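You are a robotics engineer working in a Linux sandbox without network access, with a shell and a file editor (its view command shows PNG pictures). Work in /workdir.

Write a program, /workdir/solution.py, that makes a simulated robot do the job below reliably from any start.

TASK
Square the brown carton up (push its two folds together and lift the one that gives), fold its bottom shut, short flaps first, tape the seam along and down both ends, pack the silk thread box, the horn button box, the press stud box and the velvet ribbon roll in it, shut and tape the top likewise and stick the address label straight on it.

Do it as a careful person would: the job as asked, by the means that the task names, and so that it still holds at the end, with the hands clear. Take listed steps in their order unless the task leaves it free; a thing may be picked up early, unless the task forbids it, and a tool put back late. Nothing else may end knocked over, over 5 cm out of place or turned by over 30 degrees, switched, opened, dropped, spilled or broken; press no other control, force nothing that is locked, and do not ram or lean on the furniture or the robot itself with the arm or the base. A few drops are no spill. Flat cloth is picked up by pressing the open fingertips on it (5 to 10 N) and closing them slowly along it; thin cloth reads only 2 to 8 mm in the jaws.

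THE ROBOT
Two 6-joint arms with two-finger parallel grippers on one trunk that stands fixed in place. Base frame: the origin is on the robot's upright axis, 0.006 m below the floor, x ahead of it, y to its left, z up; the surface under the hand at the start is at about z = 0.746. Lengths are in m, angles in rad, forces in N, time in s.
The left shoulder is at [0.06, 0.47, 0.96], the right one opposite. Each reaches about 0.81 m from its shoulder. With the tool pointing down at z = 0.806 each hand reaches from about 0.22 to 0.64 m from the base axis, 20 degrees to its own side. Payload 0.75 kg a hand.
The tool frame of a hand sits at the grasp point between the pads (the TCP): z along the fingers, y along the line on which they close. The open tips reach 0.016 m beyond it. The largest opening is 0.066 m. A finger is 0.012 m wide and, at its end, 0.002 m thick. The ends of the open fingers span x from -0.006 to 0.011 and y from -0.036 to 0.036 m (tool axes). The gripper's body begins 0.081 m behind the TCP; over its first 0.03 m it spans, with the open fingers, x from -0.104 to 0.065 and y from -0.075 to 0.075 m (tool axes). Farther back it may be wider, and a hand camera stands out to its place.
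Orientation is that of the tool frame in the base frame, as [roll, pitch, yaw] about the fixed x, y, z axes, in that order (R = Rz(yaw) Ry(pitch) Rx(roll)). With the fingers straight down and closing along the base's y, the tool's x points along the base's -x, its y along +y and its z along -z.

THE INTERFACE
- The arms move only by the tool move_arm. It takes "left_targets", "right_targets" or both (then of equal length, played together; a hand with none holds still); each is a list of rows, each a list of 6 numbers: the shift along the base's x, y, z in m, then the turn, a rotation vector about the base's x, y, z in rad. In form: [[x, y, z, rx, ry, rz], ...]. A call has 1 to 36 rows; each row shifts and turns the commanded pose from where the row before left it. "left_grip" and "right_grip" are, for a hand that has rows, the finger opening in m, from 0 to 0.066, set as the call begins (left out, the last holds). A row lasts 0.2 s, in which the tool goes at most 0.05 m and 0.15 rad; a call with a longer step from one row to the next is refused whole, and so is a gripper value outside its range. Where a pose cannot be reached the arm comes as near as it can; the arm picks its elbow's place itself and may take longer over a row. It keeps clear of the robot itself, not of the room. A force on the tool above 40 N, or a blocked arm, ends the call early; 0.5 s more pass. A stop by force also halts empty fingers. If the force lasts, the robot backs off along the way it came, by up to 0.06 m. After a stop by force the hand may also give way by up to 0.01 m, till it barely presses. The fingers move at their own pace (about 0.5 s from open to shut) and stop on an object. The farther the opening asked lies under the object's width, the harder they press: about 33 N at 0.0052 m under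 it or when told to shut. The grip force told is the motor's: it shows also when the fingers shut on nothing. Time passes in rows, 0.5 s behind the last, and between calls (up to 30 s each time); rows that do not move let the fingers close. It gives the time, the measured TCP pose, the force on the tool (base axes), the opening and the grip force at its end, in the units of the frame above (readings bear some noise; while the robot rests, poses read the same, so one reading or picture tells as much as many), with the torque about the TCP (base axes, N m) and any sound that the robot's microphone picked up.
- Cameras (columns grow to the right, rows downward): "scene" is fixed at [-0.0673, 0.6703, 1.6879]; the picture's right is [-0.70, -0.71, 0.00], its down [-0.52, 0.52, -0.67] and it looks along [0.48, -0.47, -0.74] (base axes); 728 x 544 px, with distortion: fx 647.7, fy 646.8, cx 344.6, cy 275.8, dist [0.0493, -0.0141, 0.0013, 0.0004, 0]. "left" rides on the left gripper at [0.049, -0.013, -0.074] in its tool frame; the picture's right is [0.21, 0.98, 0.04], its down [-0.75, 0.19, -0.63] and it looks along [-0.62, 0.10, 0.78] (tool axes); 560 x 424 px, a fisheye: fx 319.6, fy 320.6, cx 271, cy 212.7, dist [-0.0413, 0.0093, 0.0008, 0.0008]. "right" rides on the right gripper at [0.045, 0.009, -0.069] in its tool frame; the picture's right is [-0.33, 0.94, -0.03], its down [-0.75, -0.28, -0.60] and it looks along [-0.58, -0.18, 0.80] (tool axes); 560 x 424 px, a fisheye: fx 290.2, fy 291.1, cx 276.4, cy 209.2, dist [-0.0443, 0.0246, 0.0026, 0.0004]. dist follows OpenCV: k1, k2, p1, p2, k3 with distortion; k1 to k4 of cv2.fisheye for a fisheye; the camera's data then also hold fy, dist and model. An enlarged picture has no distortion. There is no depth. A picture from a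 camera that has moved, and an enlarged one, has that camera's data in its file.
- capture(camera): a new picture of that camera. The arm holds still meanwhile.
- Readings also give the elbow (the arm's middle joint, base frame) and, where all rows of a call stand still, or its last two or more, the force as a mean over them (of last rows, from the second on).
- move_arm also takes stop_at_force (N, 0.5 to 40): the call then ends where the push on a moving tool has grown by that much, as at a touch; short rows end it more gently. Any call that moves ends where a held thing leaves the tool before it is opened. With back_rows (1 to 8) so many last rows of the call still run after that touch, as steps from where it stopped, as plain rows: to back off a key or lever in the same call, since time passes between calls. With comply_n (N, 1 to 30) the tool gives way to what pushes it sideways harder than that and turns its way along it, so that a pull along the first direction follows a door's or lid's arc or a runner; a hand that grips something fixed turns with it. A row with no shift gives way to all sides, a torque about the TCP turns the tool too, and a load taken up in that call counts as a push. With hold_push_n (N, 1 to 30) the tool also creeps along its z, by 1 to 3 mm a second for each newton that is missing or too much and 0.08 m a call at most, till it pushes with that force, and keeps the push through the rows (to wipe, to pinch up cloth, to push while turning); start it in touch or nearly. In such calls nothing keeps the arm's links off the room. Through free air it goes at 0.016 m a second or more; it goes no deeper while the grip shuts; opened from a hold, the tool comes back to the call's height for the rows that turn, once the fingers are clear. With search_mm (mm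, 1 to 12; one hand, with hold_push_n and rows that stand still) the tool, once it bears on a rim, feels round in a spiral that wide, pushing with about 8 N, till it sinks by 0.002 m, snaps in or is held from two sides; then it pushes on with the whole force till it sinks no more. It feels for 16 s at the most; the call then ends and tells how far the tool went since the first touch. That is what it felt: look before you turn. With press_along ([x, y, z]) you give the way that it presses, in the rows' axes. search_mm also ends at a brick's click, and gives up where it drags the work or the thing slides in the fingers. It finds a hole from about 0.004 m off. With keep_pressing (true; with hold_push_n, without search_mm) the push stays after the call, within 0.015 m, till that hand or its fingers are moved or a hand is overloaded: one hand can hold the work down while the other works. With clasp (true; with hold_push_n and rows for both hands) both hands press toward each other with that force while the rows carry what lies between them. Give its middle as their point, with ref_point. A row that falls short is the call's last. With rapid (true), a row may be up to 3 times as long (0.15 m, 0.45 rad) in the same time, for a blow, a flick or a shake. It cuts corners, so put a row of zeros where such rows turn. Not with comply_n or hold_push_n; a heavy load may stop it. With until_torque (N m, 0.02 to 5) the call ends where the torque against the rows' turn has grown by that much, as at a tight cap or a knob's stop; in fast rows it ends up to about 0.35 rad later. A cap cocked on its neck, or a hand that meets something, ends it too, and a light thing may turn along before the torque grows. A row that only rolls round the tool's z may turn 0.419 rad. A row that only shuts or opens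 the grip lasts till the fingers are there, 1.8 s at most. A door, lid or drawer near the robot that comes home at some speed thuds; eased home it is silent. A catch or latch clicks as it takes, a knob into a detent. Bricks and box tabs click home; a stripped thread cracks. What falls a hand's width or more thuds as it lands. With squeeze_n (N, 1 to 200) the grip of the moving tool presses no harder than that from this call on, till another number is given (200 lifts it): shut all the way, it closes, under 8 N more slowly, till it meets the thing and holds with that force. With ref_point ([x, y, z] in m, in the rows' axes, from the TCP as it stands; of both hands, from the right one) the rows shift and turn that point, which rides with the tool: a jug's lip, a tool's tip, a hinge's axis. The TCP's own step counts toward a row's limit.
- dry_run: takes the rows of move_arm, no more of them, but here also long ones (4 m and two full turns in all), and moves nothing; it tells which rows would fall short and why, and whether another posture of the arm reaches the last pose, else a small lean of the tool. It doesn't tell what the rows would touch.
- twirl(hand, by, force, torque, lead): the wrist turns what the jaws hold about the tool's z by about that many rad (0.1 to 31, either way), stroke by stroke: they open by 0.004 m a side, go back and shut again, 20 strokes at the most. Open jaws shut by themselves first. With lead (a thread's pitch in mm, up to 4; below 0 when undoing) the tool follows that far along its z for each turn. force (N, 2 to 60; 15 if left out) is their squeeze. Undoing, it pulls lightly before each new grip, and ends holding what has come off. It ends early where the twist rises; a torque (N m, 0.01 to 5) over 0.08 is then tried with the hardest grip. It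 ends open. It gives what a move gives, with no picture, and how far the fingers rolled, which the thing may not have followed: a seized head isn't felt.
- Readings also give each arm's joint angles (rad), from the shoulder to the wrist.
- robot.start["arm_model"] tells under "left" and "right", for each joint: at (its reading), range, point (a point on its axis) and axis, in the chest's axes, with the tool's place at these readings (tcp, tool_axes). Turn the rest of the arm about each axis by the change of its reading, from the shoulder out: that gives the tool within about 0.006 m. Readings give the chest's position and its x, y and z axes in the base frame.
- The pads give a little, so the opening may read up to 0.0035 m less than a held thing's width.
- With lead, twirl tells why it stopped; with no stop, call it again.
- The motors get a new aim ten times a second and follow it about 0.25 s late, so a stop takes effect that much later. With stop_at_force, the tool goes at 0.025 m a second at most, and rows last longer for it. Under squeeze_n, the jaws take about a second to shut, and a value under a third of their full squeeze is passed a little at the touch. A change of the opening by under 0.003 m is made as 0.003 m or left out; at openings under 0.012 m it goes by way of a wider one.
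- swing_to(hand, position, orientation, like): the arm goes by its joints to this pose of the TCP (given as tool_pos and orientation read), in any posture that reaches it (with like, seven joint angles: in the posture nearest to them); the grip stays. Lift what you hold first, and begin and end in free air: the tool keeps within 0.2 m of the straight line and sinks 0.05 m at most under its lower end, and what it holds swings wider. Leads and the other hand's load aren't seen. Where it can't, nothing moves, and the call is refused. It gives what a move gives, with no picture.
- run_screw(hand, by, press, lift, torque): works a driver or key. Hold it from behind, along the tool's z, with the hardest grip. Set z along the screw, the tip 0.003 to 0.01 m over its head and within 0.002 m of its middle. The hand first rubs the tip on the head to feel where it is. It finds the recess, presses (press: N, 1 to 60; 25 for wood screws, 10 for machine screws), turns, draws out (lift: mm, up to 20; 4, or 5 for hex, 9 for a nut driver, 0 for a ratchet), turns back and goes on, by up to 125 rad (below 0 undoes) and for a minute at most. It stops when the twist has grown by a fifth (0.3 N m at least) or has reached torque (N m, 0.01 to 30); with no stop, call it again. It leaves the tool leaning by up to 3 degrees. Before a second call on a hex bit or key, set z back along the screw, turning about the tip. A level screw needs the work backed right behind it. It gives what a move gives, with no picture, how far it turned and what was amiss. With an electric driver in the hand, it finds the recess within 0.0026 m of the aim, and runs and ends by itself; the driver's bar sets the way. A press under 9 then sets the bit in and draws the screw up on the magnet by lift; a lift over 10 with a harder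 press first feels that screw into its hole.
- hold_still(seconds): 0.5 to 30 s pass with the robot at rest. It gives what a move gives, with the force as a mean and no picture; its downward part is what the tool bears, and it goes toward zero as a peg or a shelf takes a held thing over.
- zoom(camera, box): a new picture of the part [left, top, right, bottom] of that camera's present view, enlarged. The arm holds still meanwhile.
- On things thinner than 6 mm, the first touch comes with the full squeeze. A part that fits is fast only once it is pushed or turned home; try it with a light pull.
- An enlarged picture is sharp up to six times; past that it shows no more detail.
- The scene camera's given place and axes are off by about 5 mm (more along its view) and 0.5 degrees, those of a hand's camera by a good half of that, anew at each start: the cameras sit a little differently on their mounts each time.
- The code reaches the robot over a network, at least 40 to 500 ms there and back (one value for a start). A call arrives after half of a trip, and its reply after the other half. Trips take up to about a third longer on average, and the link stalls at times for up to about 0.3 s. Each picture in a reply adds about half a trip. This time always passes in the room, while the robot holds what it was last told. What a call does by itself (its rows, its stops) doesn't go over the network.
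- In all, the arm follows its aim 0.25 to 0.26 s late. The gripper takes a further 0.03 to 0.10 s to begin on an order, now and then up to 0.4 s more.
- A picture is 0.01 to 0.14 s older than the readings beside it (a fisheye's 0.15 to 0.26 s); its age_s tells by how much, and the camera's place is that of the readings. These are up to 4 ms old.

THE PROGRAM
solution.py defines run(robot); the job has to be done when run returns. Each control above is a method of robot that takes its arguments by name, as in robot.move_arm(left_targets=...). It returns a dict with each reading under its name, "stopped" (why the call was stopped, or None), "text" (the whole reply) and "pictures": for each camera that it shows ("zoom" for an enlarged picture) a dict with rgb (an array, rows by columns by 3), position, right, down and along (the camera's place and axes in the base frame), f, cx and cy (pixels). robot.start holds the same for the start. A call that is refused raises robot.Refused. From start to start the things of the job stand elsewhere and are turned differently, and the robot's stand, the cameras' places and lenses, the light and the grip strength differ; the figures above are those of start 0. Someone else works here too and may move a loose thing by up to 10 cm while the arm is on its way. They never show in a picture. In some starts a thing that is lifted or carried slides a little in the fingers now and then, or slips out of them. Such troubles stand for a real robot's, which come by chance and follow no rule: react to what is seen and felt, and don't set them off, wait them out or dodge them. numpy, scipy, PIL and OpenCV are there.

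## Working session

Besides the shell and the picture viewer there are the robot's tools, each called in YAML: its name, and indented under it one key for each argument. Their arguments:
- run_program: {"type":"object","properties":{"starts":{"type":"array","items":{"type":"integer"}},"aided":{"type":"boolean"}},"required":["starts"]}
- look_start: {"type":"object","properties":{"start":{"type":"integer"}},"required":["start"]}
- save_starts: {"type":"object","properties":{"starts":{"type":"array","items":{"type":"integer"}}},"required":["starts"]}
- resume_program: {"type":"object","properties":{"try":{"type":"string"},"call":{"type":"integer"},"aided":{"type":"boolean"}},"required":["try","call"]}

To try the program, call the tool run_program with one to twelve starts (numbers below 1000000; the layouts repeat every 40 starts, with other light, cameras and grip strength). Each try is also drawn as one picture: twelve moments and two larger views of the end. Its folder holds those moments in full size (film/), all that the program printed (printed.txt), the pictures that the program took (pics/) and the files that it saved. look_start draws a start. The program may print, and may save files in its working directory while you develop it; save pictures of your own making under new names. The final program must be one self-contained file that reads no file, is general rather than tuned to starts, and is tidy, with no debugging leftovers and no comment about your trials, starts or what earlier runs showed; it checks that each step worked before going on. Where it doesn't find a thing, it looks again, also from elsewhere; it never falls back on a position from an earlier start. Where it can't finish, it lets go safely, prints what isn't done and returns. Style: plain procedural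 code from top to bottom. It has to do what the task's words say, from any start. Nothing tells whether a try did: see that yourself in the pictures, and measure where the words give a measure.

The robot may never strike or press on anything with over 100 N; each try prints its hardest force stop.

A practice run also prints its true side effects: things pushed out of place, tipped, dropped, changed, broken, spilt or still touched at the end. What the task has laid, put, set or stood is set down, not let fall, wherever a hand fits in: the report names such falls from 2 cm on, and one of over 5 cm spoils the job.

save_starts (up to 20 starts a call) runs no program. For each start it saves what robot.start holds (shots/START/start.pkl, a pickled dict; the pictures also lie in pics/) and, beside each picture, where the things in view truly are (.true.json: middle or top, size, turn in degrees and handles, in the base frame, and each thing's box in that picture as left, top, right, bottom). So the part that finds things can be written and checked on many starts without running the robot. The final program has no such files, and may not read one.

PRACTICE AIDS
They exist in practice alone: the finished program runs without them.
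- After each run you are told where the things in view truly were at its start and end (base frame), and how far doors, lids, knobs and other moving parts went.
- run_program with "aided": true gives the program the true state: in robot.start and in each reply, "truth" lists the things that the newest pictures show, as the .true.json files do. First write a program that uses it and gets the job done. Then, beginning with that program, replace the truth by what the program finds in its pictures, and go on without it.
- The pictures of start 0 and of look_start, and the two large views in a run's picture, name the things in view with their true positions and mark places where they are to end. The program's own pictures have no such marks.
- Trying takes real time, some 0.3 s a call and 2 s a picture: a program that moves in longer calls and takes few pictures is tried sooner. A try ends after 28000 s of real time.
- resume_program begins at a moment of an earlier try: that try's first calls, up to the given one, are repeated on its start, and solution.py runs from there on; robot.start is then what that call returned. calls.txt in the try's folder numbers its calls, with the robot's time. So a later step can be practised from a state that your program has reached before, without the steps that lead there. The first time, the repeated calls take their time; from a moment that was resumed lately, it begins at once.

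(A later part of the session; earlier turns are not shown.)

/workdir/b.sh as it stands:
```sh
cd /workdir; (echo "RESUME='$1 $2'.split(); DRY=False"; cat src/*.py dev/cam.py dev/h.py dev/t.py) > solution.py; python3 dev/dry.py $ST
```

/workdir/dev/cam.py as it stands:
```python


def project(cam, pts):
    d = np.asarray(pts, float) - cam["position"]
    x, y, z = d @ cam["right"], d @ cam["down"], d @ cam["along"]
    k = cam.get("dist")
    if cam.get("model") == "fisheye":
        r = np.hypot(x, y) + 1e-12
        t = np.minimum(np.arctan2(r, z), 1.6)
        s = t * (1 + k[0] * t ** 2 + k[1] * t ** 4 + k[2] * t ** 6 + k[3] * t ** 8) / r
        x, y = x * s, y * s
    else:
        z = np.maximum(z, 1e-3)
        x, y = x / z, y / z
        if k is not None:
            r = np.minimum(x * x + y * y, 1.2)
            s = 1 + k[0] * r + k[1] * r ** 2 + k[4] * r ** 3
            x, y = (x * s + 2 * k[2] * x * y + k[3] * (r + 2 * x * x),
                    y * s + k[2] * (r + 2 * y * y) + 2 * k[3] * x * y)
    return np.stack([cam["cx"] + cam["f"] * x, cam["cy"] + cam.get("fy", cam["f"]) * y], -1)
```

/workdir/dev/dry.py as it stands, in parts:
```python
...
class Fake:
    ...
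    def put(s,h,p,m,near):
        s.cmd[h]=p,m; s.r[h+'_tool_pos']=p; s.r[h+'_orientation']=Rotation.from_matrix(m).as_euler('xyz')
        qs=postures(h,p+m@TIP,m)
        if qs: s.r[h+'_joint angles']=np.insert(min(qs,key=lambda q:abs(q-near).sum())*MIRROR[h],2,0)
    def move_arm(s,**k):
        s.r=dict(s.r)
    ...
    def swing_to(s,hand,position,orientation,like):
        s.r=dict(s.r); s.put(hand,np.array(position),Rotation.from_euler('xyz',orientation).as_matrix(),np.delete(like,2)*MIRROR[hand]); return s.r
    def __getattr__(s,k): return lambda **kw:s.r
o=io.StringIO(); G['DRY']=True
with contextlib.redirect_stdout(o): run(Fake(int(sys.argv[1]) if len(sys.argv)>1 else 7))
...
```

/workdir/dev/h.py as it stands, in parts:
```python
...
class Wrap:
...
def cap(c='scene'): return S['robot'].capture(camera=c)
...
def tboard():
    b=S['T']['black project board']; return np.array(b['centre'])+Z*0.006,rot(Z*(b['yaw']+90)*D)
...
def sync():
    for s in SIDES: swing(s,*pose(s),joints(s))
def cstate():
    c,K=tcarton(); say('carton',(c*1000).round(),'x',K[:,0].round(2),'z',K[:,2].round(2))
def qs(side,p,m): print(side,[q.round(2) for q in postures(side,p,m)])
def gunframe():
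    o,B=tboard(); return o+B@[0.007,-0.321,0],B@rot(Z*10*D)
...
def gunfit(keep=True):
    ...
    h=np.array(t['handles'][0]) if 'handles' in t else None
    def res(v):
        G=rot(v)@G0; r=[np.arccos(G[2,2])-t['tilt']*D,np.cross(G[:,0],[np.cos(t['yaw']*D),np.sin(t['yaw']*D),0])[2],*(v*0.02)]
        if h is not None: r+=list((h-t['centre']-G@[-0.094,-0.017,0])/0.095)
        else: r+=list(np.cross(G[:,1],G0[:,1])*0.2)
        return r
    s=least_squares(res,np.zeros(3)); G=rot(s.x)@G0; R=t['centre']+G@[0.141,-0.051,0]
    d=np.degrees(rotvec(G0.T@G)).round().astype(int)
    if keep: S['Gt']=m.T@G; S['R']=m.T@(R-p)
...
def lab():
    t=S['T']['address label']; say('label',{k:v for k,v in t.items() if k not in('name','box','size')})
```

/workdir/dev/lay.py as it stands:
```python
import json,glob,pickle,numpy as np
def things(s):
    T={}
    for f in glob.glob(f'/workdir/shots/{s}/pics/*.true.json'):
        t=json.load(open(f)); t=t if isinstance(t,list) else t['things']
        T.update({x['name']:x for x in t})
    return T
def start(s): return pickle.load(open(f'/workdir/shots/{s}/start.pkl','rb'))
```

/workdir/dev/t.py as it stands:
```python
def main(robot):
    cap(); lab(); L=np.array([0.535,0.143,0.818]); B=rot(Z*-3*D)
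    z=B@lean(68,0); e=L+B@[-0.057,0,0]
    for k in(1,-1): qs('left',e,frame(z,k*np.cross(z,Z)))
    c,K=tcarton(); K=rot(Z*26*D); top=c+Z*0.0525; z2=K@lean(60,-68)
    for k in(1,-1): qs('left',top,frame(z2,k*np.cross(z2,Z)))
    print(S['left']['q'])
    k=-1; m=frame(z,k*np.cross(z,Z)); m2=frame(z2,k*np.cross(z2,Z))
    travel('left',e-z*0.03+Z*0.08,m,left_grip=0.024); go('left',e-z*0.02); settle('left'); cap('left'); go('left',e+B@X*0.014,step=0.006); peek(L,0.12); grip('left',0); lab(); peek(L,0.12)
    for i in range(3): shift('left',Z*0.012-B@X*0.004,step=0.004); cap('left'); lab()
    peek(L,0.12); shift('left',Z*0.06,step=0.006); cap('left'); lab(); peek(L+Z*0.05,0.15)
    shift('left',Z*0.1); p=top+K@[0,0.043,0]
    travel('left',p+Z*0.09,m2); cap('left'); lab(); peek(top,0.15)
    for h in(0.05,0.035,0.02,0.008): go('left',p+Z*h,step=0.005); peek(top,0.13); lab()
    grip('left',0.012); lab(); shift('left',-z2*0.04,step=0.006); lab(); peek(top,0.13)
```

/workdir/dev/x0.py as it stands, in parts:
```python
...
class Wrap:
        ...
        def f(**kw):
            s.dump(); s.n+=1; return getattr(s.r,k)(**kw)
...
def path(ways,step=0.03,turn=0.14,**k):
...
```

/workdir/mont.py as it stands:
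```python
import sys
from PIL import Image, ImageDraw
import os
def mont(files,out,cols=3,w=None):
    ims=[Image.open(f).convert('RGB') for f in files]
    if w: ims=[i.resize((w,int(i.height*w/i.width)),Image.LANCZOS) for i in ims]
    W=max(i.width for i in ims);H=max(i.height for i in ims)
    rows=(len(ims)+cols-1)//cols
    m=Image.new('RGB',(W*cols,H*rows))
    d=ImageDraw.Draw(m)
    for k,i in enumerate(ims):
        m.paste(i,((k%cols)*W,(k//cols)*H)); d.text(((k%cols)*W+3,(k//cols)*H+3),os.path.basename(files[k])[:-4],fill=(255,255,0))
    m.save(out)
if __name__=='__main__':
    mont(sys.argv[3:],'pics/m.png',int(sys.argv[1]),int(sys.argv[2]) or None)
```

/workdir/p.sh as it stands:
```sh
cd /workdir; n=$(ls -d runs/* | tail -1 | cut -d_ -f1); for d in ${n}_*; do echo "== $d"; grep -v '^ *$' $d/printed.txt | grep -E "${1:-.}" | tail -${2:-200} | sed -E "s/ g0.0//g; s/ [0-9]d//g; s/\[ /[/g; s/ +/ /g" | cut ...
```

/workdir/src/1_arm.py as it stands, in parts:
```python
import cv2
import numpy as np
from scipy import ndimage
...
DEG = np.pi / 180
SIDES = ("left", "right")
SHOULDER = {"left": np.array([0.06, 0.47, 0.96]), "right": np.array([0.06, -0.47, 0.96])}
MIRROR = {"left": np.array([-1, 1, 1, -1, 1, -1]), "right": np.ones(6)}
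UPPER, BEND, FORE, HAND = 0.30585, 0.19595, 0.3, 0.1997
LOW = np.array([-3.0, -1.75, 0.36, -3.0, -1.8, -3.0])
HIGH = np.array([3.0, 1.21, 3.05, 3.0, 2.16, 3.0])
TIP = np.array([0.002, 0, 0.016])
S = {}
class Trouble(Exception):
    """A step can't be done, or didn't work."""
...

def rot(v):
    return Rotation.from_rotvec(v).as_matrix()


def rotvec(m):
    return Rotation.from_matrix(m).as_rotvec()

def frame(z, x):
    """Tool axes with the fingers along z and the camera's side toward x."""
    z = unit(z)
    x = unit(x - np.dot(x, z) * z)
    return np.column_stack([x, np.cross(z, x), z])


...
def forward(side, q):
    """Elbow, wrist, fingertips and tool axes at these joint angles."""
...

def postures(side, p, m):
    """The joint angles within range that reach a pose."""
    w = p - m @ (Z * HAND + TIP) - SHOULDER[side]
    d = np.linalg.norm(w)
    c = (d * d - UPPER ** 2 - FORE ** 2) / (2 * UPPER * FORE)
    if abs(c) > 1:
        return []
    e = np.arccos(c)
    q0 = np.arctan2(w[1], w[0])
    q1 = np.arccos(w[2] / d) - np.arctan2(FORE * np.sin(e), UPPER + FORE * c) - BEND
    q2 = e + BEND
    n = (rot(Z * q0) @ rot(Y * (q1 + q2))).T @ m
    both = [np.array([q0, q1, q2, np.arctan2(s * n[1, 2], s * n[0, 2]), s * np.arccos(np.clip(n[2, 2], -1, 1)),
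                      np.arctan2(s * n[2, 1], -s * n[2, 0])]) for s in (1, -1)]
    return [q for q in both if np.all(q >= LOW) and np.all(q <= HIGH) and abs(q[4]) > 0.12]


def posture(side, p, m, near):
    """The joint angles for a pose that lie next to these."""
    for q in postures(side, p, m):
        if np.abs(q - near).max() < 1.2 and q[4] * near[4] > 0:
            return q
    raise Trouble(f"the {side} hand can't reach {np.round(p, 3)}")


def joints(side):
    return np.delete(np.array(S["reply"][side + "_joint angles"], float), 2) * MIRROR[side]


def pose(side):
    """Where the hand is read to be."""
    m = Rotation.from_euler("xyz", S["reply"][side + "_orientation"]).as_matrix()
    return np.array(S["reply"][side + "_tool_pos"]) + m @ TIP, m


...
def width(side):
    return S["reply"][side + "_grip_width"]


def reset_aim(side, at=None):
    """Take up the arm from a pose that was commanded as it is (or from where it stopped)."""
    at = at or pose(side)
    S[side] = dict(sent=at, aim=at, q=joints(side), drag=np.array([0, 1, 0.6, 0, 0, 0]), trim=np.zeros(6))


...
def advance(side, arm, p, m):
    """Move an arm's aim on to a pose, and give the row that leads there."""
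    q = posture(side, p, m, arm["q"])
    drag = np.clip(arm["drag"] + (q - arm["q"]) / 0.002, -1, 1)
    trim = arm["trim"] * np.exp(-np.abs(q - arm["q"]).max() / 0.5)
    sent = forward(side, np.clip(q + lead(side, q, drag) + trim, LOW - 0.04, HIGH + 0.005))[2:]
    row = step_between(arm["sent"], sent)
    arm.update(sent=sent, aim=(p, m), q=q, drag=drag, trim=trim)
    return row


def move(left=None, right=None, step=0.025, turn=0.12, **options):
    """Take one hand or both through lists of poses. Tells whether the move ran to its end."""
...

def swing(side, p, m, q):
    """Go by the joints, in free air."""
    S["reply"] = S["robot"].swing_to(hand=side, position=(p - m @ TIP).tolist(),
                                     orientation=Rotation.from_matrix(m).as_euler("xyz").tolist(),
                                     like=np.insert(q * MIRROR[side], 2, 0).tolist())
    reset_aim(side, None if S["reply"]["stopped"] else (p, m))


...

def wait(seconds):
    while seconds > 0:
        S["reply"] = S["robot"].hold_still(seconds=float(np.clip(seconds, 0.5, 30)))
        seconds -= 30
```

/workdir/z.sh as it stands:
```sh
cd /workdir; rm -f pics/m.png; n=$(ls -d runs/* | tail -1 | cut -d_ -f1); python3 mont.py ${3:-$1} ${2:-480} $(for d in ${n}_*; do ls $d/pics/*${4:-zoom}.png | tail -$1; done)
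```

View /workdir/pics/m.png

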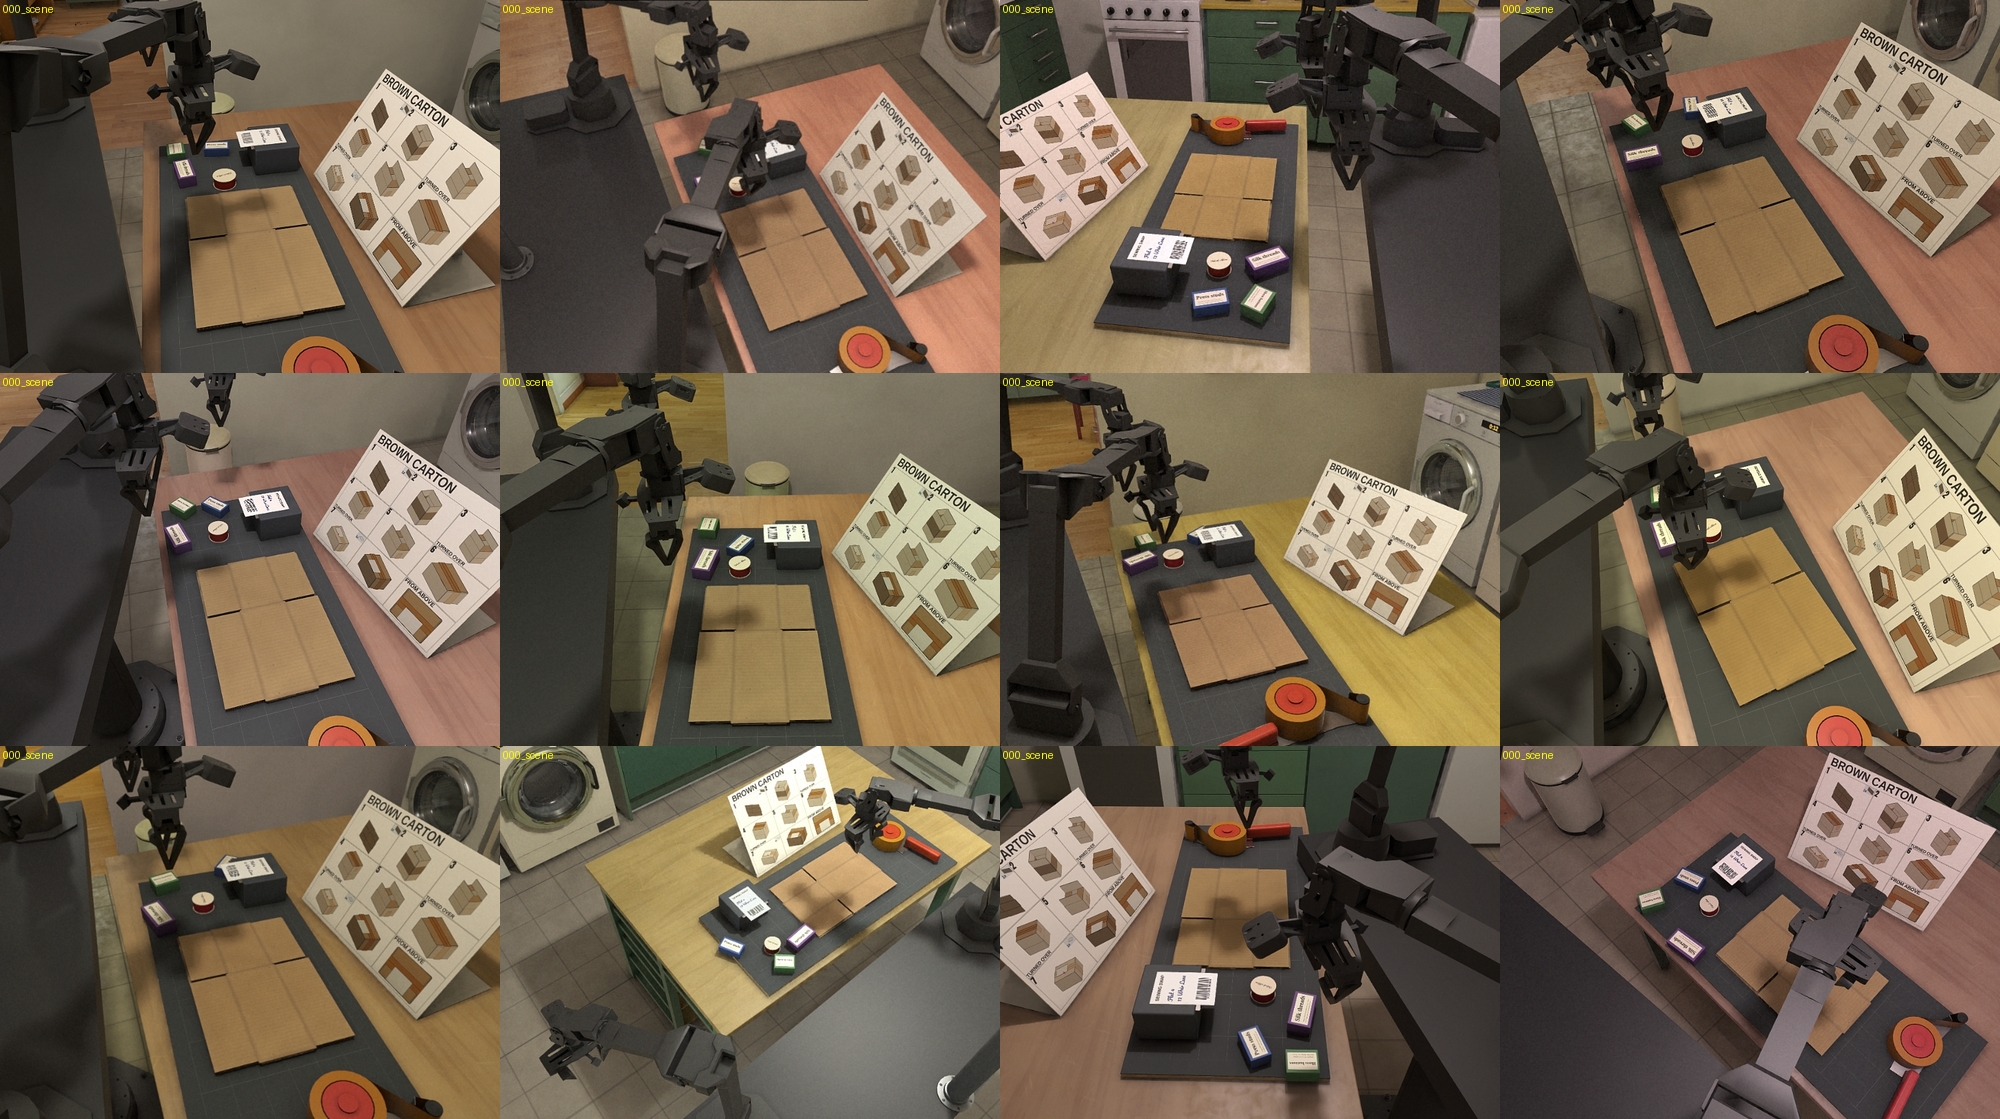

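```bash
cd /workdir && grep -n "BODY *=" -A3 dev/x0.py | cut -c1-300; cat > /tmp/leaf.py <<'E'
import sys; sys.path.insert(0,'/workdir/dev')
from lay import *
exec(open('/workdir/src/1_arm.py').read()); exec(open('/workdir/dev/cam.py').read())
np.set_printoptions(precision=3,suppress=True,linewidth=200)
for s in range(20):
    c=start(s)['pictures']['scene']; c={k:(np.array(v) if isinstance(v,list) else v) for k,v in c.items()}; T=things(s); b=T['black project board']; o=np.array(b['centre'])+Z*.006; B=rot(Z*(b['yaw']+90)*DEG)
    im=c['rgb'].astype(float); uv=project(c,o+B@[.295,.01,.1]).astype(int); u=np.clip(uv[0],25,700); v=np.clip(uv[1],25,520)
    pat=im[v-25:v+25,u-25:u+25].reshape(-1,3); w=np.percentile(pat,80,axis=0); n=im/w
    m=((n.min(2)>0.8)&(n.max(2)-n.min(2)<0.1)).astype(np.uint8); m=cv2.morphologyEx(m,cv2.MORPH_CLOSE,np.ones((5,5)))
    cs=max(cv2.findContours(m,0,1)[0],key=cv2.contourArea); h=cv2.convexHull(cs); q=cv2.approxPolyDP(h,8,True)[:,0].astype(float)
    ct=T['brown carton']; cc=B.T@(np.array(ct['centre'])-o); f=T.get('label feeder'); ff=B.T@(np.array(f['centre'])-o)
    ex=f"carton {(cc[:2]*1000).round()} {ct['yaw']-b['yaw']:.0f} {ct['size']} feeder {(ff[:2]*1000).round()} {f['yaw']-b['yaw']:.0f}"
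    if len(q)!=4: print(s,'-',ex); continue
    def mod(v):
        L=B@rot(Z*v[2])@rot(Y*v[3]); p=o+B@[v[0],v[1],-0.012]
        return project(c,[p+L@[0,a*v[4]/2,k*v[5]] for a in(-1,1) for k in(0,1)])
    v0=np.array([.235,.01,0,.5,.38,.28]); p0=mod(v0); q=np.array([q[np.argmin(np.linalg.norm(q-p,axis=1))] for p in p0])
    r=least_squares(lambda v:(mod(v)-q).ravel(),v0); print(s,r.x,round(r.cost,1),ex)
E
python3 /tmp/leaf.py
```

```text
107:BODY=np.vstack([cloud((-26,-76,-98),(30,76,-73)),cloud((-34,-25,-185),(25,25,-98)),cloud((-110,-25,-137),(-34,25,-93)),cloud((30,-28,-92),(68,28,-62)),cloud((-45,-45,-245),(45,45,-180))])
108-def hull(w):
109-    f=[]
110-    for z,x0,x1,y0,y1 in ((16,-4,8,0,2),(0,-8,12,1,9),(-15,-13,17,2,16),(-30,-19,24,4,23),(-45,-24,35,6,27),(-60,-16,26,6,27)):Traceback (most recent call last):
  File "/tmp/leaf.py", line 11, in <module>
    ct=T['brown carton']; cc=B.T@(np.array(ct['centre'])-o); f=T.get('label feeder'); ff=B.T@(np.array(f['centre'])-o)
                                                                                                       ~^^^^^^^^^^
TypeError: 'NoneType' object is not subscriptable
```

```bash
cd /workdir && sed -i "s/f=T.get('label feeder')/f=T.get('address label',b)/" /tmp/leaf.py && python3 /tmp/leaf.py
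```

```text
0 [0.257 0.072 0.066 0.523 0.41  0.288] 6.9 carton [82. 96.] 3 [0.21, 0.101, 0.004] feeder [ 82. 299.] 0
1 - carton [ 6. 74.] 0 [0.21, 0.101, 0.004] feeder [ 81. 299.] 0
2 [0.206 0.01  0.003 0.513 0.417 0.299] 0.3 carton [ 4. 75.] 0 [0.21, 0.101, 0.004] feeder [ 78. 300.] 0
3 - carton [ 6. 75.] 0 [0.21, 0.101, 0.004] feeder [ 80. 300.] 0
4 - carton [ 6. 75.] 0 [0.21, 0.101, 0.004] feeder [ 80. 300.] 0
5 - carton [ 5. 76.] 0 [0.21, 0.101, 0.004] feeder [ 81. 300.] 0Traceback (most recent call last):
  File "/tmp/leaf.py", line 11, in <module>
    ct=T['brown carton']; cc=B.T@(np.array(ct['centre'])-o); f=T.get('address label',b); ff=B.T@(np.array(f['centre'])-o)
       ~^^^^^^^^^^^^^^^^
KeyError: 'brown carton'
```

```bash
cd /workdir && python3 - <<'E'
s=open('/tmp/leaf.py').read()
s=s.replace("ct=T['brown carton'];","ct=T.get('brown carton left wall',b);").replace(" {ct['size']}","")
s=s.replace("""    if len(q)!=4: print(s,'-',ex); continue\n""","""    g=T.get('red tape gun'); ex+=f" gun {(B.T@(np.array(g['centre'])-o)*1000).round()[:2]} {g['yaw']-b['yaw']:.0f}" if g else ''
    e=cs[:,0].astype(float); e=np.array([p for p in e if abs(cv2.pointPolygonTest(h,tuple(p),True))<1.5 and 2<p[0]<725 and 2<p[1]<541])\n""")
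s=s[:s.index("    v0=")]+"""    def res(v):
        P=mod(v)[[0,1,3,2]]; d=[]
        for a,b_ in zip(P,np.roll(P,1,0)):
            t=np.clip((e-a)@(b_-a)/((b_-a)@(b_-a)),0,1); d.append(np.linalg.norm(e-a-t[:,None]*(b_-a),axis=1))
        return np.r_[np.min(d,0),(v[3:]-[.52,.42,.297])*3000]
    r=least_squares(res,np.array([.21,.01,0,.52,.42,.297]),loss='soft_l1'); print(s,r.x,round(r.cost/len(e),1),ex)
"""
open('/tmp/leaf.py','w').write(s)
E
python3 /tmp/leaf.py
```

```text
Traceback (most recent call last):
  File "/tmp/leaf.py", line 12, in <module>
    ex=f"carton {(cc[:2]*1000).round()} {ct['yaw']-b['yaw']:.0f} feeder {(ff[:2]*1000).round()} {f['yaw']-b['yaw']:.0f}"
                                         ~~^^^^^^^
KeyError: 'yaw'
```

```bash
cd /workdir && sed -i "s/{ct\['yaw'\]-b\['yaw'\]:.0f}/{T['brown carton inside']['yaw']-b['yaw']:.0f}/" /tmp/leaf.py && python3 /tmp/leaf.py
```

```text
0 [0.252 0.073 0.09  0.52  0.42  0.292] 0.2 carton [ 80. 127.] 3 feeder [ 82. 299.] 0 gun [   7. -321.] 100
1 [0.228 0.03  0.069 0.52  0.422 0.301] 0.1 carton [  6. 105.] 0 feeder [ 81. 299.] 0
2 [ 0.206  0.011 -0.002  0.52   0.42   0.299] 0.1 carton [  4. 105.] 0 feeder [ 78. 300.] 0
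3 [ 0.3    0.086 -0.247  0.52   0.411  0.295] 0.1 carton [  6. 105.] 0 feeder [ 80. 300.] 0
4 [0.265 0.017 0.198 0.52  0.419 0.299] 0.1 carton [  5. 105.] 0 feeder [ 80. 300.] 0
5 [0.258 0.05  0.217 0.52  0.426 0.304] 0.1 carton [  5. 105.] 0 feeder [ 81. 300.] 0
6 [0.301 0.123 0.341 0.52  0.422 0.302] 0.1 carton [  6. 106.] 0 feeder [ 82. 300.] 0
7 [0.32  0.046 0.325 0.52  0.415 0.3  ] 0.1 carton [  4. 105.] 0 feeder [ 78. 301.] 0
8 [ 0.24  -0.059 -0.073  0.52   0.42   0.3  ] 0.0 carton [  1. 108.] 7 feeder [ 79. 301.] 0
9 [0.265 0.113 0.069 0.52  0.417 0.297] 0.1 carton [  4. 105.] 0 feeder [ 78. 301.] 0
10 [0.25  0.054 0.123 0.52  0.429 0.304] 0.1 carton [  4. 105.] 0 feeder [ 79. 300.] 0
11 [ 0.223 -0.054  0.064  0.52   0.421  0.299] 0.1 carton [  3. 105.] 0 feeder [ 77. 300.] 0
12 [ 0.237  0.033 -0.035  0.52   0.415  0.298] 0.1 carton [  5. 105.] 0 feeder [ 80. 300.] 0
13 [ 0.279  0.107 -0.261  0.52   0.413  0.296] 0.1 carton [  6. 104.] 0 feeder [ 84. 299.] 0
14 [0.285 0.065 0.185 0.52  0.424 0.302] 0.1 carton [  6. 105.] 0 feeder [ 82. 299.] 0 gun [   7. -321.] 100
15 [ 0.263  0.103 -0.088  0.52   0.424  0.303] 0.1 carton [  4. 106.] 0 feeder [ 78. 301.] 0
16 [ 0.24   0.115 -0.132  0.52   0.418  0.299] 0.1 carton [  6. 105.] 0 feeder [ 81. 299.] 0
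17 [ 0.26  -0.038 -0.073  0.52   0.42   0.301] 0.1 carton [  5. 105.] 0 feeder [ 79. 301.] 0
18 [ 0.289 -0.053 -0.045  0.52   0.42   0.3  ] 0.1 carton [  2. 108.] -1 feeder [ 79. 301.] 0
19 [ 0.265  0.108 -0.008  0.52   0.414  0.297] 0.1 carton [  6. 104.] 0 feeder [ 81. 299.] 0
```

```bash
cd /workdir && cp src/1_arm.py dev/arm_v1.py && python3 - <<'E'
s=open('src/1_arm.py').read()
s=s.replace('''def rot(v):
    return Rotation.from_rotvec(v).as_matrix()
''','''def rot(v):
    x, y, z = v
    a = math.sqrt(x * x + y * y + z * z) + 1e-12
    k = np.array([[0, -z, y], [z, 0, -x], [-y, x, 0]]) / a
    return np.eye(3) + math.sin(a) * k + (1 - math.cos(a)) * k @ k
''').replace("import cv2\n","import math\nfrom itertools import product\n\nimport cv2\n")
a=s.index("def postures("); b=s.index("def joints(")
s=s[:a]+'''def posture(side, p, m):
    """The joint angles that reach a pose, or None."""
    w = p - m @ (Z * HAND + TIP) - SHOULDER[side]
    d = np.linalg.norm(w)
    c = (d * d - UPPER ** 2 - FORE ** 2) / (2 * UPPER * FORE)
    if abs(c) > 1:
        return None
    e = math.acos(c)
    q0 = math.atan2(w[1], w[0])
    q1 = math.acos(w[2] / d) - math.atan2(FORE * math.sin(e), UPPER + FORE * c) - BEND
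    n = (rot(Z * q0) @ rot(Y * (q1 + e + BEND))).T @ m
    q = np.array([q0, q1, e + BEND, math.atan2(n[1, 2], n[0, 2]), math.atan2(math.hypot(n[0, 2], n[1, 2]), n[2, 2]),
                  math.atan2(n[2, 1], -n[2, 0])])
    return q if np.all(q >= LOW) and np.all(q <= HIGH) else None


'''+s[b:]
s=s.replace("LOW = np.array([-3.0, -1.75, 0.36, -3.0, -1.8, -3.0])","LOW = np.array([-3.0, -1.75, 0.36, -3.0, 0.12, -3.0])")
s=s.replace('''    q = posture(side, p, m, arm["q"])
''','''    q = posture(side, p, m)
    if q is None or np.abs(q - arm["q"]).max() > 1.2:
        raise Trouble(f"the {side} hand can't reach {np.round(p, 3)}")
''')
a=s.index("def swing("); b=s.index("def wait(")
s=s[:a]+'''def take_up(side):
    """Make the commanded pose of a free hand known again."""
    p, m = pose(side)
    S["reply"] = S["robot"].swing_to(hand=side, position=(p - m @ TIP).tolist(),
                                     orientation=Rotation.from_matrix(m).as_euler("xyz").tolist(),
                                     like=list(S["reply"][side + "_joint angles"]))
    reset_aim(side, None if S["reply"]["stopped"] else (p, m))


'''+s[b:]
open('src/1_arm.py','w').write(s)
h=open('dev/h.py').read()
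h=h.replace("swing(s,*pose(s),joints(s))","take_up(s)").replace("print(side,[q.round(2) for q in postures(side,p,m)])","print(side,posture(side,p,m))")
open('dev/h.py','w').write(h)
d=open('dev/dry.py').read()
d=d.replace("""        qs=postures(h,p+m@TIP,m)
        if qs: s.r[h+'_joint angles']=np.insert(min(qs,key=lambda q:abs(q-near).sum())*MIRROR[h],2,0)
""","""        lo,hi=G['LOW'],G['HIGH']; G['LOW'],G['HIGH']=lo-1,hi+1; q=posture(h,p+m@TIP,m); G['LOW'],G['HIGH']=lo,hi
        if q is not None: s.r[h+'_joint angles']=np.insert(q*MIRROR[h],2,0)
""").replace("o=io.StringIO(); G['DRY']=True","o=io.StringIO(); G['DRY']=True; G['lead']=lambda *a:np.zeros(6)")
open('dev/dry.py','w').write(d)
E
cat > src/2_room.py <<'E'


# ---------------------------------------------------------------- room to move
# A block is (middle, axes, half sizes). S["room"] names lists of blocks; S["held"] has those in each hand.

def block(o, m, low, high):
    """A block from two corners, in mm along the axes m from o."""
    low, high = np.array(low) / 1000, np.array(high) / 1000
    return o + m @ (low + high) / 2, m, (high - low) / 2


def moved(blocks, p, m):
    return [(p + m @ c, m @ k, half) for c, k, half in blocks]


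def skin(blocks, gap=0.03):
    """Points on the faces of blocks."""
    points = [np.zeros((0, 3))]
    for c, m, half in blocks:
        grid = np.array(list(product(*(np.linspace(-1, 1, int(2 * h / gap) + 2) for h in half))))
        points.append(c + (grid[np.abs(grid).max(1) == 1] * half) @ m.T)
    return np.vstack(points)


BODY = [block(-TIP, np.eye(3), *corners) for corners in (
    ((-26, -76, -98), (30, 76, -73)), ((-34, -25, -185), (25, 25, -98)), ((-110, -25, -137), (-34, 25, -93)),
    ((30, -28, -92), (68, 28, -62)), ((-45, -45, -245), (45, 45, -180)))]
BODY_SKIN = skin(BODY)
FINGER = np.array([(x, y, z) for z, xs, ys in (
    (16, (-4, 8), (0, 2)), (0, (-8, 12), (1, 9)), (-15, (-13, 17), (2, 16)), (-30, (-19, 24), (4, 23)),
    (-45, (-24, 35), (6, 27)), (-60, (-16, 26), (6, 27))) for x in xs for y in ys]) / 1000 - TIP


def forearm(side, q):
    elbow, wrist = forward(side, q)[:2]
    return block(elbow, rot(Z * q[0]) @ rot(Y * (q[1] + q[2])), (-35, -40, -30), (35, 40, 300))


def arm_blocks(side, q, opening):
    wide = opening * 500
    fingers = [block(-TIP, np.eye(3), (-24, -27 - wide, -73), (35, 27 + wide, -20)),
               block(-TIP, np.eye(3), (-10, -12 - wide, -20), (14, 12 + wide, 16))]
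    return moved(BODY + fingers + S["held"][side], *forward(side, q)[2:]) + [forearm(side, q)]


def distance(points, blocks):
    """The least distance of points from blocks; below zero inside one."""
    if not blocks or not len(points):
        return 1.0
    c, m, half = (np.array(v) for v in zip(*blocks))
    d = np.abs((points - c[:, None]) @ m) - half[:, None]
    deep = d.max(-1).min()
    return deep if deep < 0 else math.sqrt((np.maximum(d, 0) ** 2).sum(-1).min())


def other(side):
    return SIDES[side == "left"]


def blocks_but(*names):
    return [b for name, blocks in S["room"].items() if name not in names for b in blocks]


def clearance(side, q, opening, touch=(), skip=(), beside=None):
    """The room round an arm. Its fingers and load may touch some things; beside is the other arm's blocks."""
    elbow, wrist, p, m = forward(side, q)
    finger = FINGER + Y * opening / 2
    tips = p + np.vstack([finger, finger * [1, -1, 1], S["load"][side]]) @ m.T
    body = p + BODY_SKIN @ m.T
    bone = np.linspace(elbow, wrist, 8)
    robot = S["room"]["stand"] + (beside or [])
    return min(distance(tips, blocks_but(*touch, *skip)), distance(body, blocks_but(*skip)),
               distance(np.vstack([tips, body]), robot) - 0.012, distance(bone, blocks_but(*skip) + robot) - 0.05)


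def slack(q):
    """How far the joints are from their ends, as a length to compare with a clearance."""
    return min((q - LOW).min(), (HIGH - q).min()) * 0.12


def margin(side, poses, opening=0.0, **options):
    """The least room that an arm has along poses; below zero if it can't go there."""
    qs = [posture(side, *at) for at in poses]
    if any(q is None for q in qs) or (len(qs) > 1 and np.abs(np.diff(qs, axis=0)).max() > 2):
        return -1.0
    return min(min(slack(q), clearance(side, q, opening, **options)) for q in qs)


def pair_margin(lefts, rights, opening=0.0, **options):
    """The same for both arms going together."""
    least = min(margin("left", lefts, opening, **options), margin("right", rights, opening, **options))
    if least < 0:
        return least
    return min(least, *(margin("left", [a], opening, beside=arm_blocks("right", posture("right", *b), opening),
                               **options) for a, b in zip(lefts, rights)))


def resting(side):
    """The blocks of an arm where it is."""
    return arm_blocks(side, S[side]["q"], width(side))


def choose(what, options, score, enough=0.015, least=0.002):
    """The first option that leaves enough room, or else the one that leaves most."""
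    best, most = None, least
    for option in options:
        room = score(option)
        if room > most:
            best, most = option, room
        if room >= enough:
            break
    if best is None:
        raise Trouble(f"there is no room to {what}")
    return best


def hold(side, blocks=()):
    """Note what a hand now carries, from its blocks in the room."""
    p, m = pose(side)
    S["held"][side] = moved(blocks, -m.T @ p, m.T)
    S["load"][side] = skin(S["held"][side])


def travel(side, p, m, opening=None, **options):
    """Go through free air to a pose, by a detour if the direct way is too tight."""
    start, end = S[side]["q"], posture(side, p, m)
    if end is None:
        raise Trouble(f"the {side} hand can't reach {np.round(p, 3)}")
    beside = resting(other(side))
    wide = max(width(side), opening or 0)
    ends = [(q, clearance(side, q, wide, beside=beside) - 0.004) for q in (start, end)]

    def route(vias):
        stops = [start, *vias, end]
        return [q for a, b in zip(stops, stops[1:]) for q in np.linspace(a, b, int(np.abs(b - a).max() / 0.08) + 2)[1:]]

    def spare(qs):
        least = 1.0
        for q in qs[::3] + qs[1::3] + qs[2::3]:
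            wanted = min(0.035, *(room + 0.04 * np.abs(q - e).max() for e, room in ends))
            least = min(least, clearance(side, q, wide, beside=beside) - wanted)
            if least < -0.015:
                break
        return least

    def raised(q, by):
        wrist = forward(side, q)[1] - SHOULDER[side] + Z * by
        wrist *= min(1, 0.56 / np.linalg.norm(wrist))
        axes = frame(-Z, -wrist)
        return np.r_[posture(side, SHOULDER[side] + wrist + axes @ (Z * HAND + TIP), axes)[:3], q[3:]]

    def detours():
        yield []
        for by in (0.05, 0.1, 0.17, 0.25, 0.35):
            yield [raised((start + end) / 2, by)]
            yield [raised(start, by), raised(end, by)]
        random = np.random.default_rng(0)
        for spread in np.linspace(0.2, 0.9, 150):
            yield [np.clip(raised(q, 0.12) + random.normal(0, spread, 6) * [0.5, 0.5, 0.5, 1, 0.6, 1], LOW + 0.1, HIGH - 0.1)
                   for q in (start, end)]

    qs = choose(f"move the {side} hand", map(route, detours()), spare, enough=0, least=-0.015)
    if opening is not None:
        options[side + "_grip"] = opening
    if not move(**{side: [forward(side, q)[2:] for q in qs]}, step=0.045, turn=0.145, **options):
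        raise Trouble(f"the {side} hand was stopped on its way: {S['reply']['stopped']}")
E
cat >> dev/h.py <<'E'
GOODS=('silk thread box','horn button box','press stud box','velvet ribbon roll')
def gun_blocks(g,G): return [block(g,G,(-20,-47,0),(90,63,58)),block(g,G,(-153,-35,10),(-20,0,48)),block(g,G,(60,-64,0),(154,-20,58))]
def carton_blocks(c,K,flaps=(0,0,0,0),low=50):
    out=[]
    for i,a in enumerate(flaps):
        k=K@rot(Z*i*np.pi/2); r,w,h=((76.5,106,50.5),(106.5,75,46.5))[i%2]
        out+=[block(c,k,(r-2,-w,-low),(r+2,w,h)),block(c+k@[r,0,h]/1000,k@rot(-Y*a*D),(-2,-w,0),(2,w,75))]
    return out
def troom():
    o,B=tboard(); S.setdefault('held',{s:[] for s in SIDES}); S.setdefault('load',{s:skin([]) for s in SIDES})
    S['room']={'stand':[block(np.zeros(3),np.eye(3),(-300,-650,600),(200,650,820)),block(np.zeros(3),np.eye(3),(-150,-40,800),(0,40,1600))],
      'board':[block(o,B,(-200,-600,-100),(600,600,0))],'feeder':[block(o,B,(42,240,0),(165,360,76))],'label':[block(o,B,(22,262,72),(137,338,77))],
      'leaflet':[block(o+B@[0.2,0,-0.012],B@rot(Y*30*D),(0,-280,0),(100,340,300))],'gun':gun_blocks(*gunframe())}
    for n in GOODS:
        if n in S['T']: t=S['T'][n]; S['room'][n]=[(np.array(t['centre']),rot(Z*t['yaw']*D),np.array(t['size'])/2)]
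E
python3 - <<'E'
s=open('/workdir/dev/t.py').read()
s=s.replace("cap(); lab(); L=","cap(); troom(); lab(); L=").replace("m,left_grip=0.024","m,0.024").replace("    k=-1; m=","    S['room']['carton']=carton_blocks(c,K,(90,)*4,126); k=-1; m=")
open('/workdir/dev/t.py','w').write(s)
E
time sh b.sh 054_start9 191
```

```text
END 225 599
real	0m0.833s
user	0m0.741s
sys	0m0.124s
```

resume_program:
  try: "054_start9"
  call: 191
  aided: true

```text
start 9: the program ran to its end; ended at 602 s after 37 calls; force stops 0; side effects: swap label is still touched; swap gun is still touched; picture: runs/058_start9/film.png
truly, at the start (base frame, m): brown carton middle [0.449, -0.078, 0.745], turned -93.0 degrees; silk thread box middle [0.343, 0.147, 0.76], turned -145.0 degrees; brown carton inside top [0.405, -0.076, 0.821], turned -93.0 degrees; horn button box middle [0.376, 0.245, 0.759], turned 87.0 degrees; press stud box middle [0.566, 0.259, 0.757], turned 161.0 degrees; velvet ribbon roll middle [0.427, 0.128, 0.757], turned 50.0 degrees; address label middle [0.535, 0.143, 0.818], turned -93.0 degrees; label feeder middle [0.561, 0.142, 0.78], turned -93.0 degrees; brown carton front bottom flap middle [0.361, -0.074, 0.745], turned to 0.0 degrees (shut 90.0, open 0.0); brown carton left bottom flap middle [0.366, -0.044, 0.751], turned to 0.0 degrees (shut 90.0, open 0.0); brown carton back bottom flap middle [0.353, -0.223, 0.754], turned to 0.0 degrees (shut 90.0, open 0.0); brown carton left wall middle [0.451, -0.048, 0.751], turned to 2.0 degrees (shut 90.0, open 0.0); brown carton right bottom flap middle [0.356, -0.254, 0.747], turned to -0.0 degrees (shut 90.0, open 0.0); black project board middle [0.441, -0.153, 0.737], turned -93.0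 degrees; brown carton back wall middle [0.442, -0.228, 0.754], turned to 178.0 degrees (shut 90.0, open 0.0); brown carton right wall middle [0.44, -0.258, 0.747], turned to 2.0 degrees (shut 90.0, open 0.0)
truly, at the end (base frame, m): brown carton middle [0.33, -0.169, 0.869], turned -59.0 degrees; silk thread box middle [0.343, 0.147, 0.76], turned -145.0 degrees; brown carton inside top [0.396, -0.129, 0.914], turned -59.0 degrees; horn button box middle [0.376, 0.245, 0.759], turned 87.0 degrees; press stud box middle [0.567, 0.259, 0.757], turned 161.0 degrees; velvet ribbon roll middle [0.427, 0.128, 0.757], turned 50.0 degrees; address label middle [0.405, -0.115, 0.934], turned -127.0 degrees; brown carton left bottom flap middle [0.361, -0.074, 0.916], turned to 89.9 degrees (shut 90.0, open 0.0); red tape gun middle [0.525, -0.427, 1.106], turned 107.0 degrees; brown carton front bottom flap middle [0.363, -0.149, 0.92], turned to 90.2 degrees (shut 90.0, open 0.0); brown carton back bottom flap middle [0.432, -0.114, 0.92], turned to 90.2 degrees (shut 90.0, open 0.0); brown carton left wall middle [0.342, -0.04, 0.869], turned to 87.8 degrees (shut 90.0, open 0.0); brown carton back wall middle [0.464, -0.094, 0.869], turned to 92.2 degrees (shut 90.0, open 0.0); brown carton right bottom flap middle [0.434, -0.19, 0.916], turned to 89.9 degrees (shut 90.0, open 0.0); brown carton left top flap middle [0.342, -0.04, 0.785], turned to 0.0 degrees (shut 90.0, open 0.0); brown carton right wall middle [0.453, -0.223, 0.869], turned to 87.8 degrees (shut 90.0, open 0.0)
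truly, parts that move: brown carton front bottom flap turns from 90 (shut) to 0 (open) degrees: 0 at the start, 0 to 90.2 on the way, 90.2 at the end; brown carton left bottom flap turns from 90 (shut) to 0 (open) degrees: 0 at the start, 0 to 90 on the way, 89.9 at the end; brown carton back bottom flap turns from 90 (shut) to 0 (open) degrees: 0 at the start, 0 to 90.3 on the way, 90.2 at the end; brown carton left wall turns from 90 (shut) to 0 (open) degrees: 2 at the start, 2 to 87.8 on the way, 87.8 at the end; brown carton right bottom flap turns from 90 (shut) to 0 (open) degrees: -0 at the start, -0 to 90 on the way, 89.9 at the end; brown carton back wall turns from 90 (shut) to 0 (open) degrees: 178 at the start, 92.2 to 178 on the way, 92.2 at the end; brown carton right wall turns from 90 (shut) to 0 (open) degrees: 2 at the start, 2 to 87.8 on the way, 87.8 at the end; brown carton left top flap turns from 90 (shut) to 0 (open) degrees: 0 at the start, 0 to 0 on the way, 0 at the end
```

```bash
cd /workdir && sh p.sh "label|^[0-9]|rror|rouble" | uniq && sh z.sh 10 400 5
```

```text
== runs/058_start9
 label {'centre': [0.535, 0.143, 0.818], 'yaw': -93.0, 'tilt': 0, 'foot_top_z': [0.817, 0.819]} 
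193 L[316 201 866] e[8 108 -85] 155d F[-3 5 1] g24.1 
194 L[449 147 909] e[-1 -1 0] F[-3 6 3] g24.1 
195 L[458 148 827] e[-1 1 2] F[-3 5 4] g24.1 
196 L[461 146 825] e[1 -1 -1] F[-3 4 5] g24.1 
197 L[460 146 824] e[1 -1 -1] F[3 -5 -5] g24.1 
198 L[459 149 822] e[-1 2 -4] F[3 -6 -7] g24.1 
200 L[491 144 816] e[-1 -1 -2] F[-6 5 4] g24.1 
202 L[493 143 822] e[1 -2 4] F[-10 8 13] g0.4 
 label {'centre': [0.537, 0.143, 0.825], 'yaw': -93.0, 'tilt': 0, 'foot_top_z': [0.818, 0.832]} 
204 L[487 146 824] e[-1 1 -6] F[4 -5 -7] g0.4 
 label {'centre': [0.53, 0.146, 0.826], 'yaw': -93.0, 'tilt': 2, 'foot_top_z': [0.818, 0.835]} 
206 L[483 147 837] e[-1 1 -5] F[5 -5 -6] g0.4 
 label {'centre': [0.526, 0.146, 0.833], 'yaw': -93.0, 'tilt': 14, 'foot_top_z': [0.818, 0.847]} 
208 L[479 147 849] e[-1 1 -5] F[4 -6 -6] g0.4 
 label {'centre': [0.52, 0.147, 0.839], 'yaw': -93.0, 'tilt': 22, 'foot_top_z': [0.818, 0.859]} 
211 L[477 144 908] e[-3 -2 -6] F[-1 1 -6] g0.4 
 label {'centre': [0.512, 0.143, 0.885], 'yaw': -94.0, 'tilt': 37, 'foot_top_z': [0.853, 0.917]} 
214 L[477 145 1008] e[-3 -1 -6] F[-1 0 -4] g0.4 
215 L[397 -118 1008] e[-1 1 -3] F[-3 10 0] g0.4 
 label {'centre': [0.419, -0.136, 0.977], 'yaw': -133.0, 'tilt': 43, 'foot_top_z': [0.94, 1.015]} 
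218 L[396 -119 969] e[-2 0 -2] F[0 -2 2] g0.4 
 label {'centre': [0.424, -0.141, 0.949], 'yaw': -133.0, 'tilt': 29, 'foot_top_z': [0.922, 0.976]} 
220 L[396 -121 954] e[-2 -1 -2] F[0 -1 2] g0.4 
 label {'centre': [0.427, -0.144, 0.941], 'yaw': -133.0, 'tilt': 20, 'foot_top_z': [0.922, 0.961]} 
222 L[396 -119 939] e[-2 0 -3] F[0 -1 3] g0.4 | W87.8 c[347,-190,869] y-64 t90 BB=90 FB=90 LB=90 RB=90 
 label {'centre': [0.427, -0.143, 0.934], 'yaw': -132.0, 'tilt': 3, 'foot_top_z': [0.922, 0.946]} 
224 L[396 -120 934] e[-2 -1 5] F[-1 0 7] g0.4 | W87.8 c[348,-191,869] y-64 t90 BB=90 FB=90 LB=90 RB=90 
 label {'centre': [0.428, -0.144, 0.932], 'yaw': -132.0, 'tilt': 2, 'foot_top_z': [0.922, 0.941]} 
226 L[396 -120 934] e[-2 -1 4] F[0 1 0] g12.2 
 label {'centre': [0.426, -0.143, 0.928], 'yaw': -132.0, 'tilt': 0, 'foot_top_z': [0.922, 0.935]} 
227 L[372 -96 944] e[-1 0 -5] F[4 -10 -4] g12.2 | W87.8 c[330,-169,869] y-59 t90 BB=90 FB=90 LB=90 RB=90 
 label {'centre': [0.405, -0.115, 0.934], 'yaw': -127.0, 'tilt': 17, 'foot_top_z': [0.922, 0.946]} 
```

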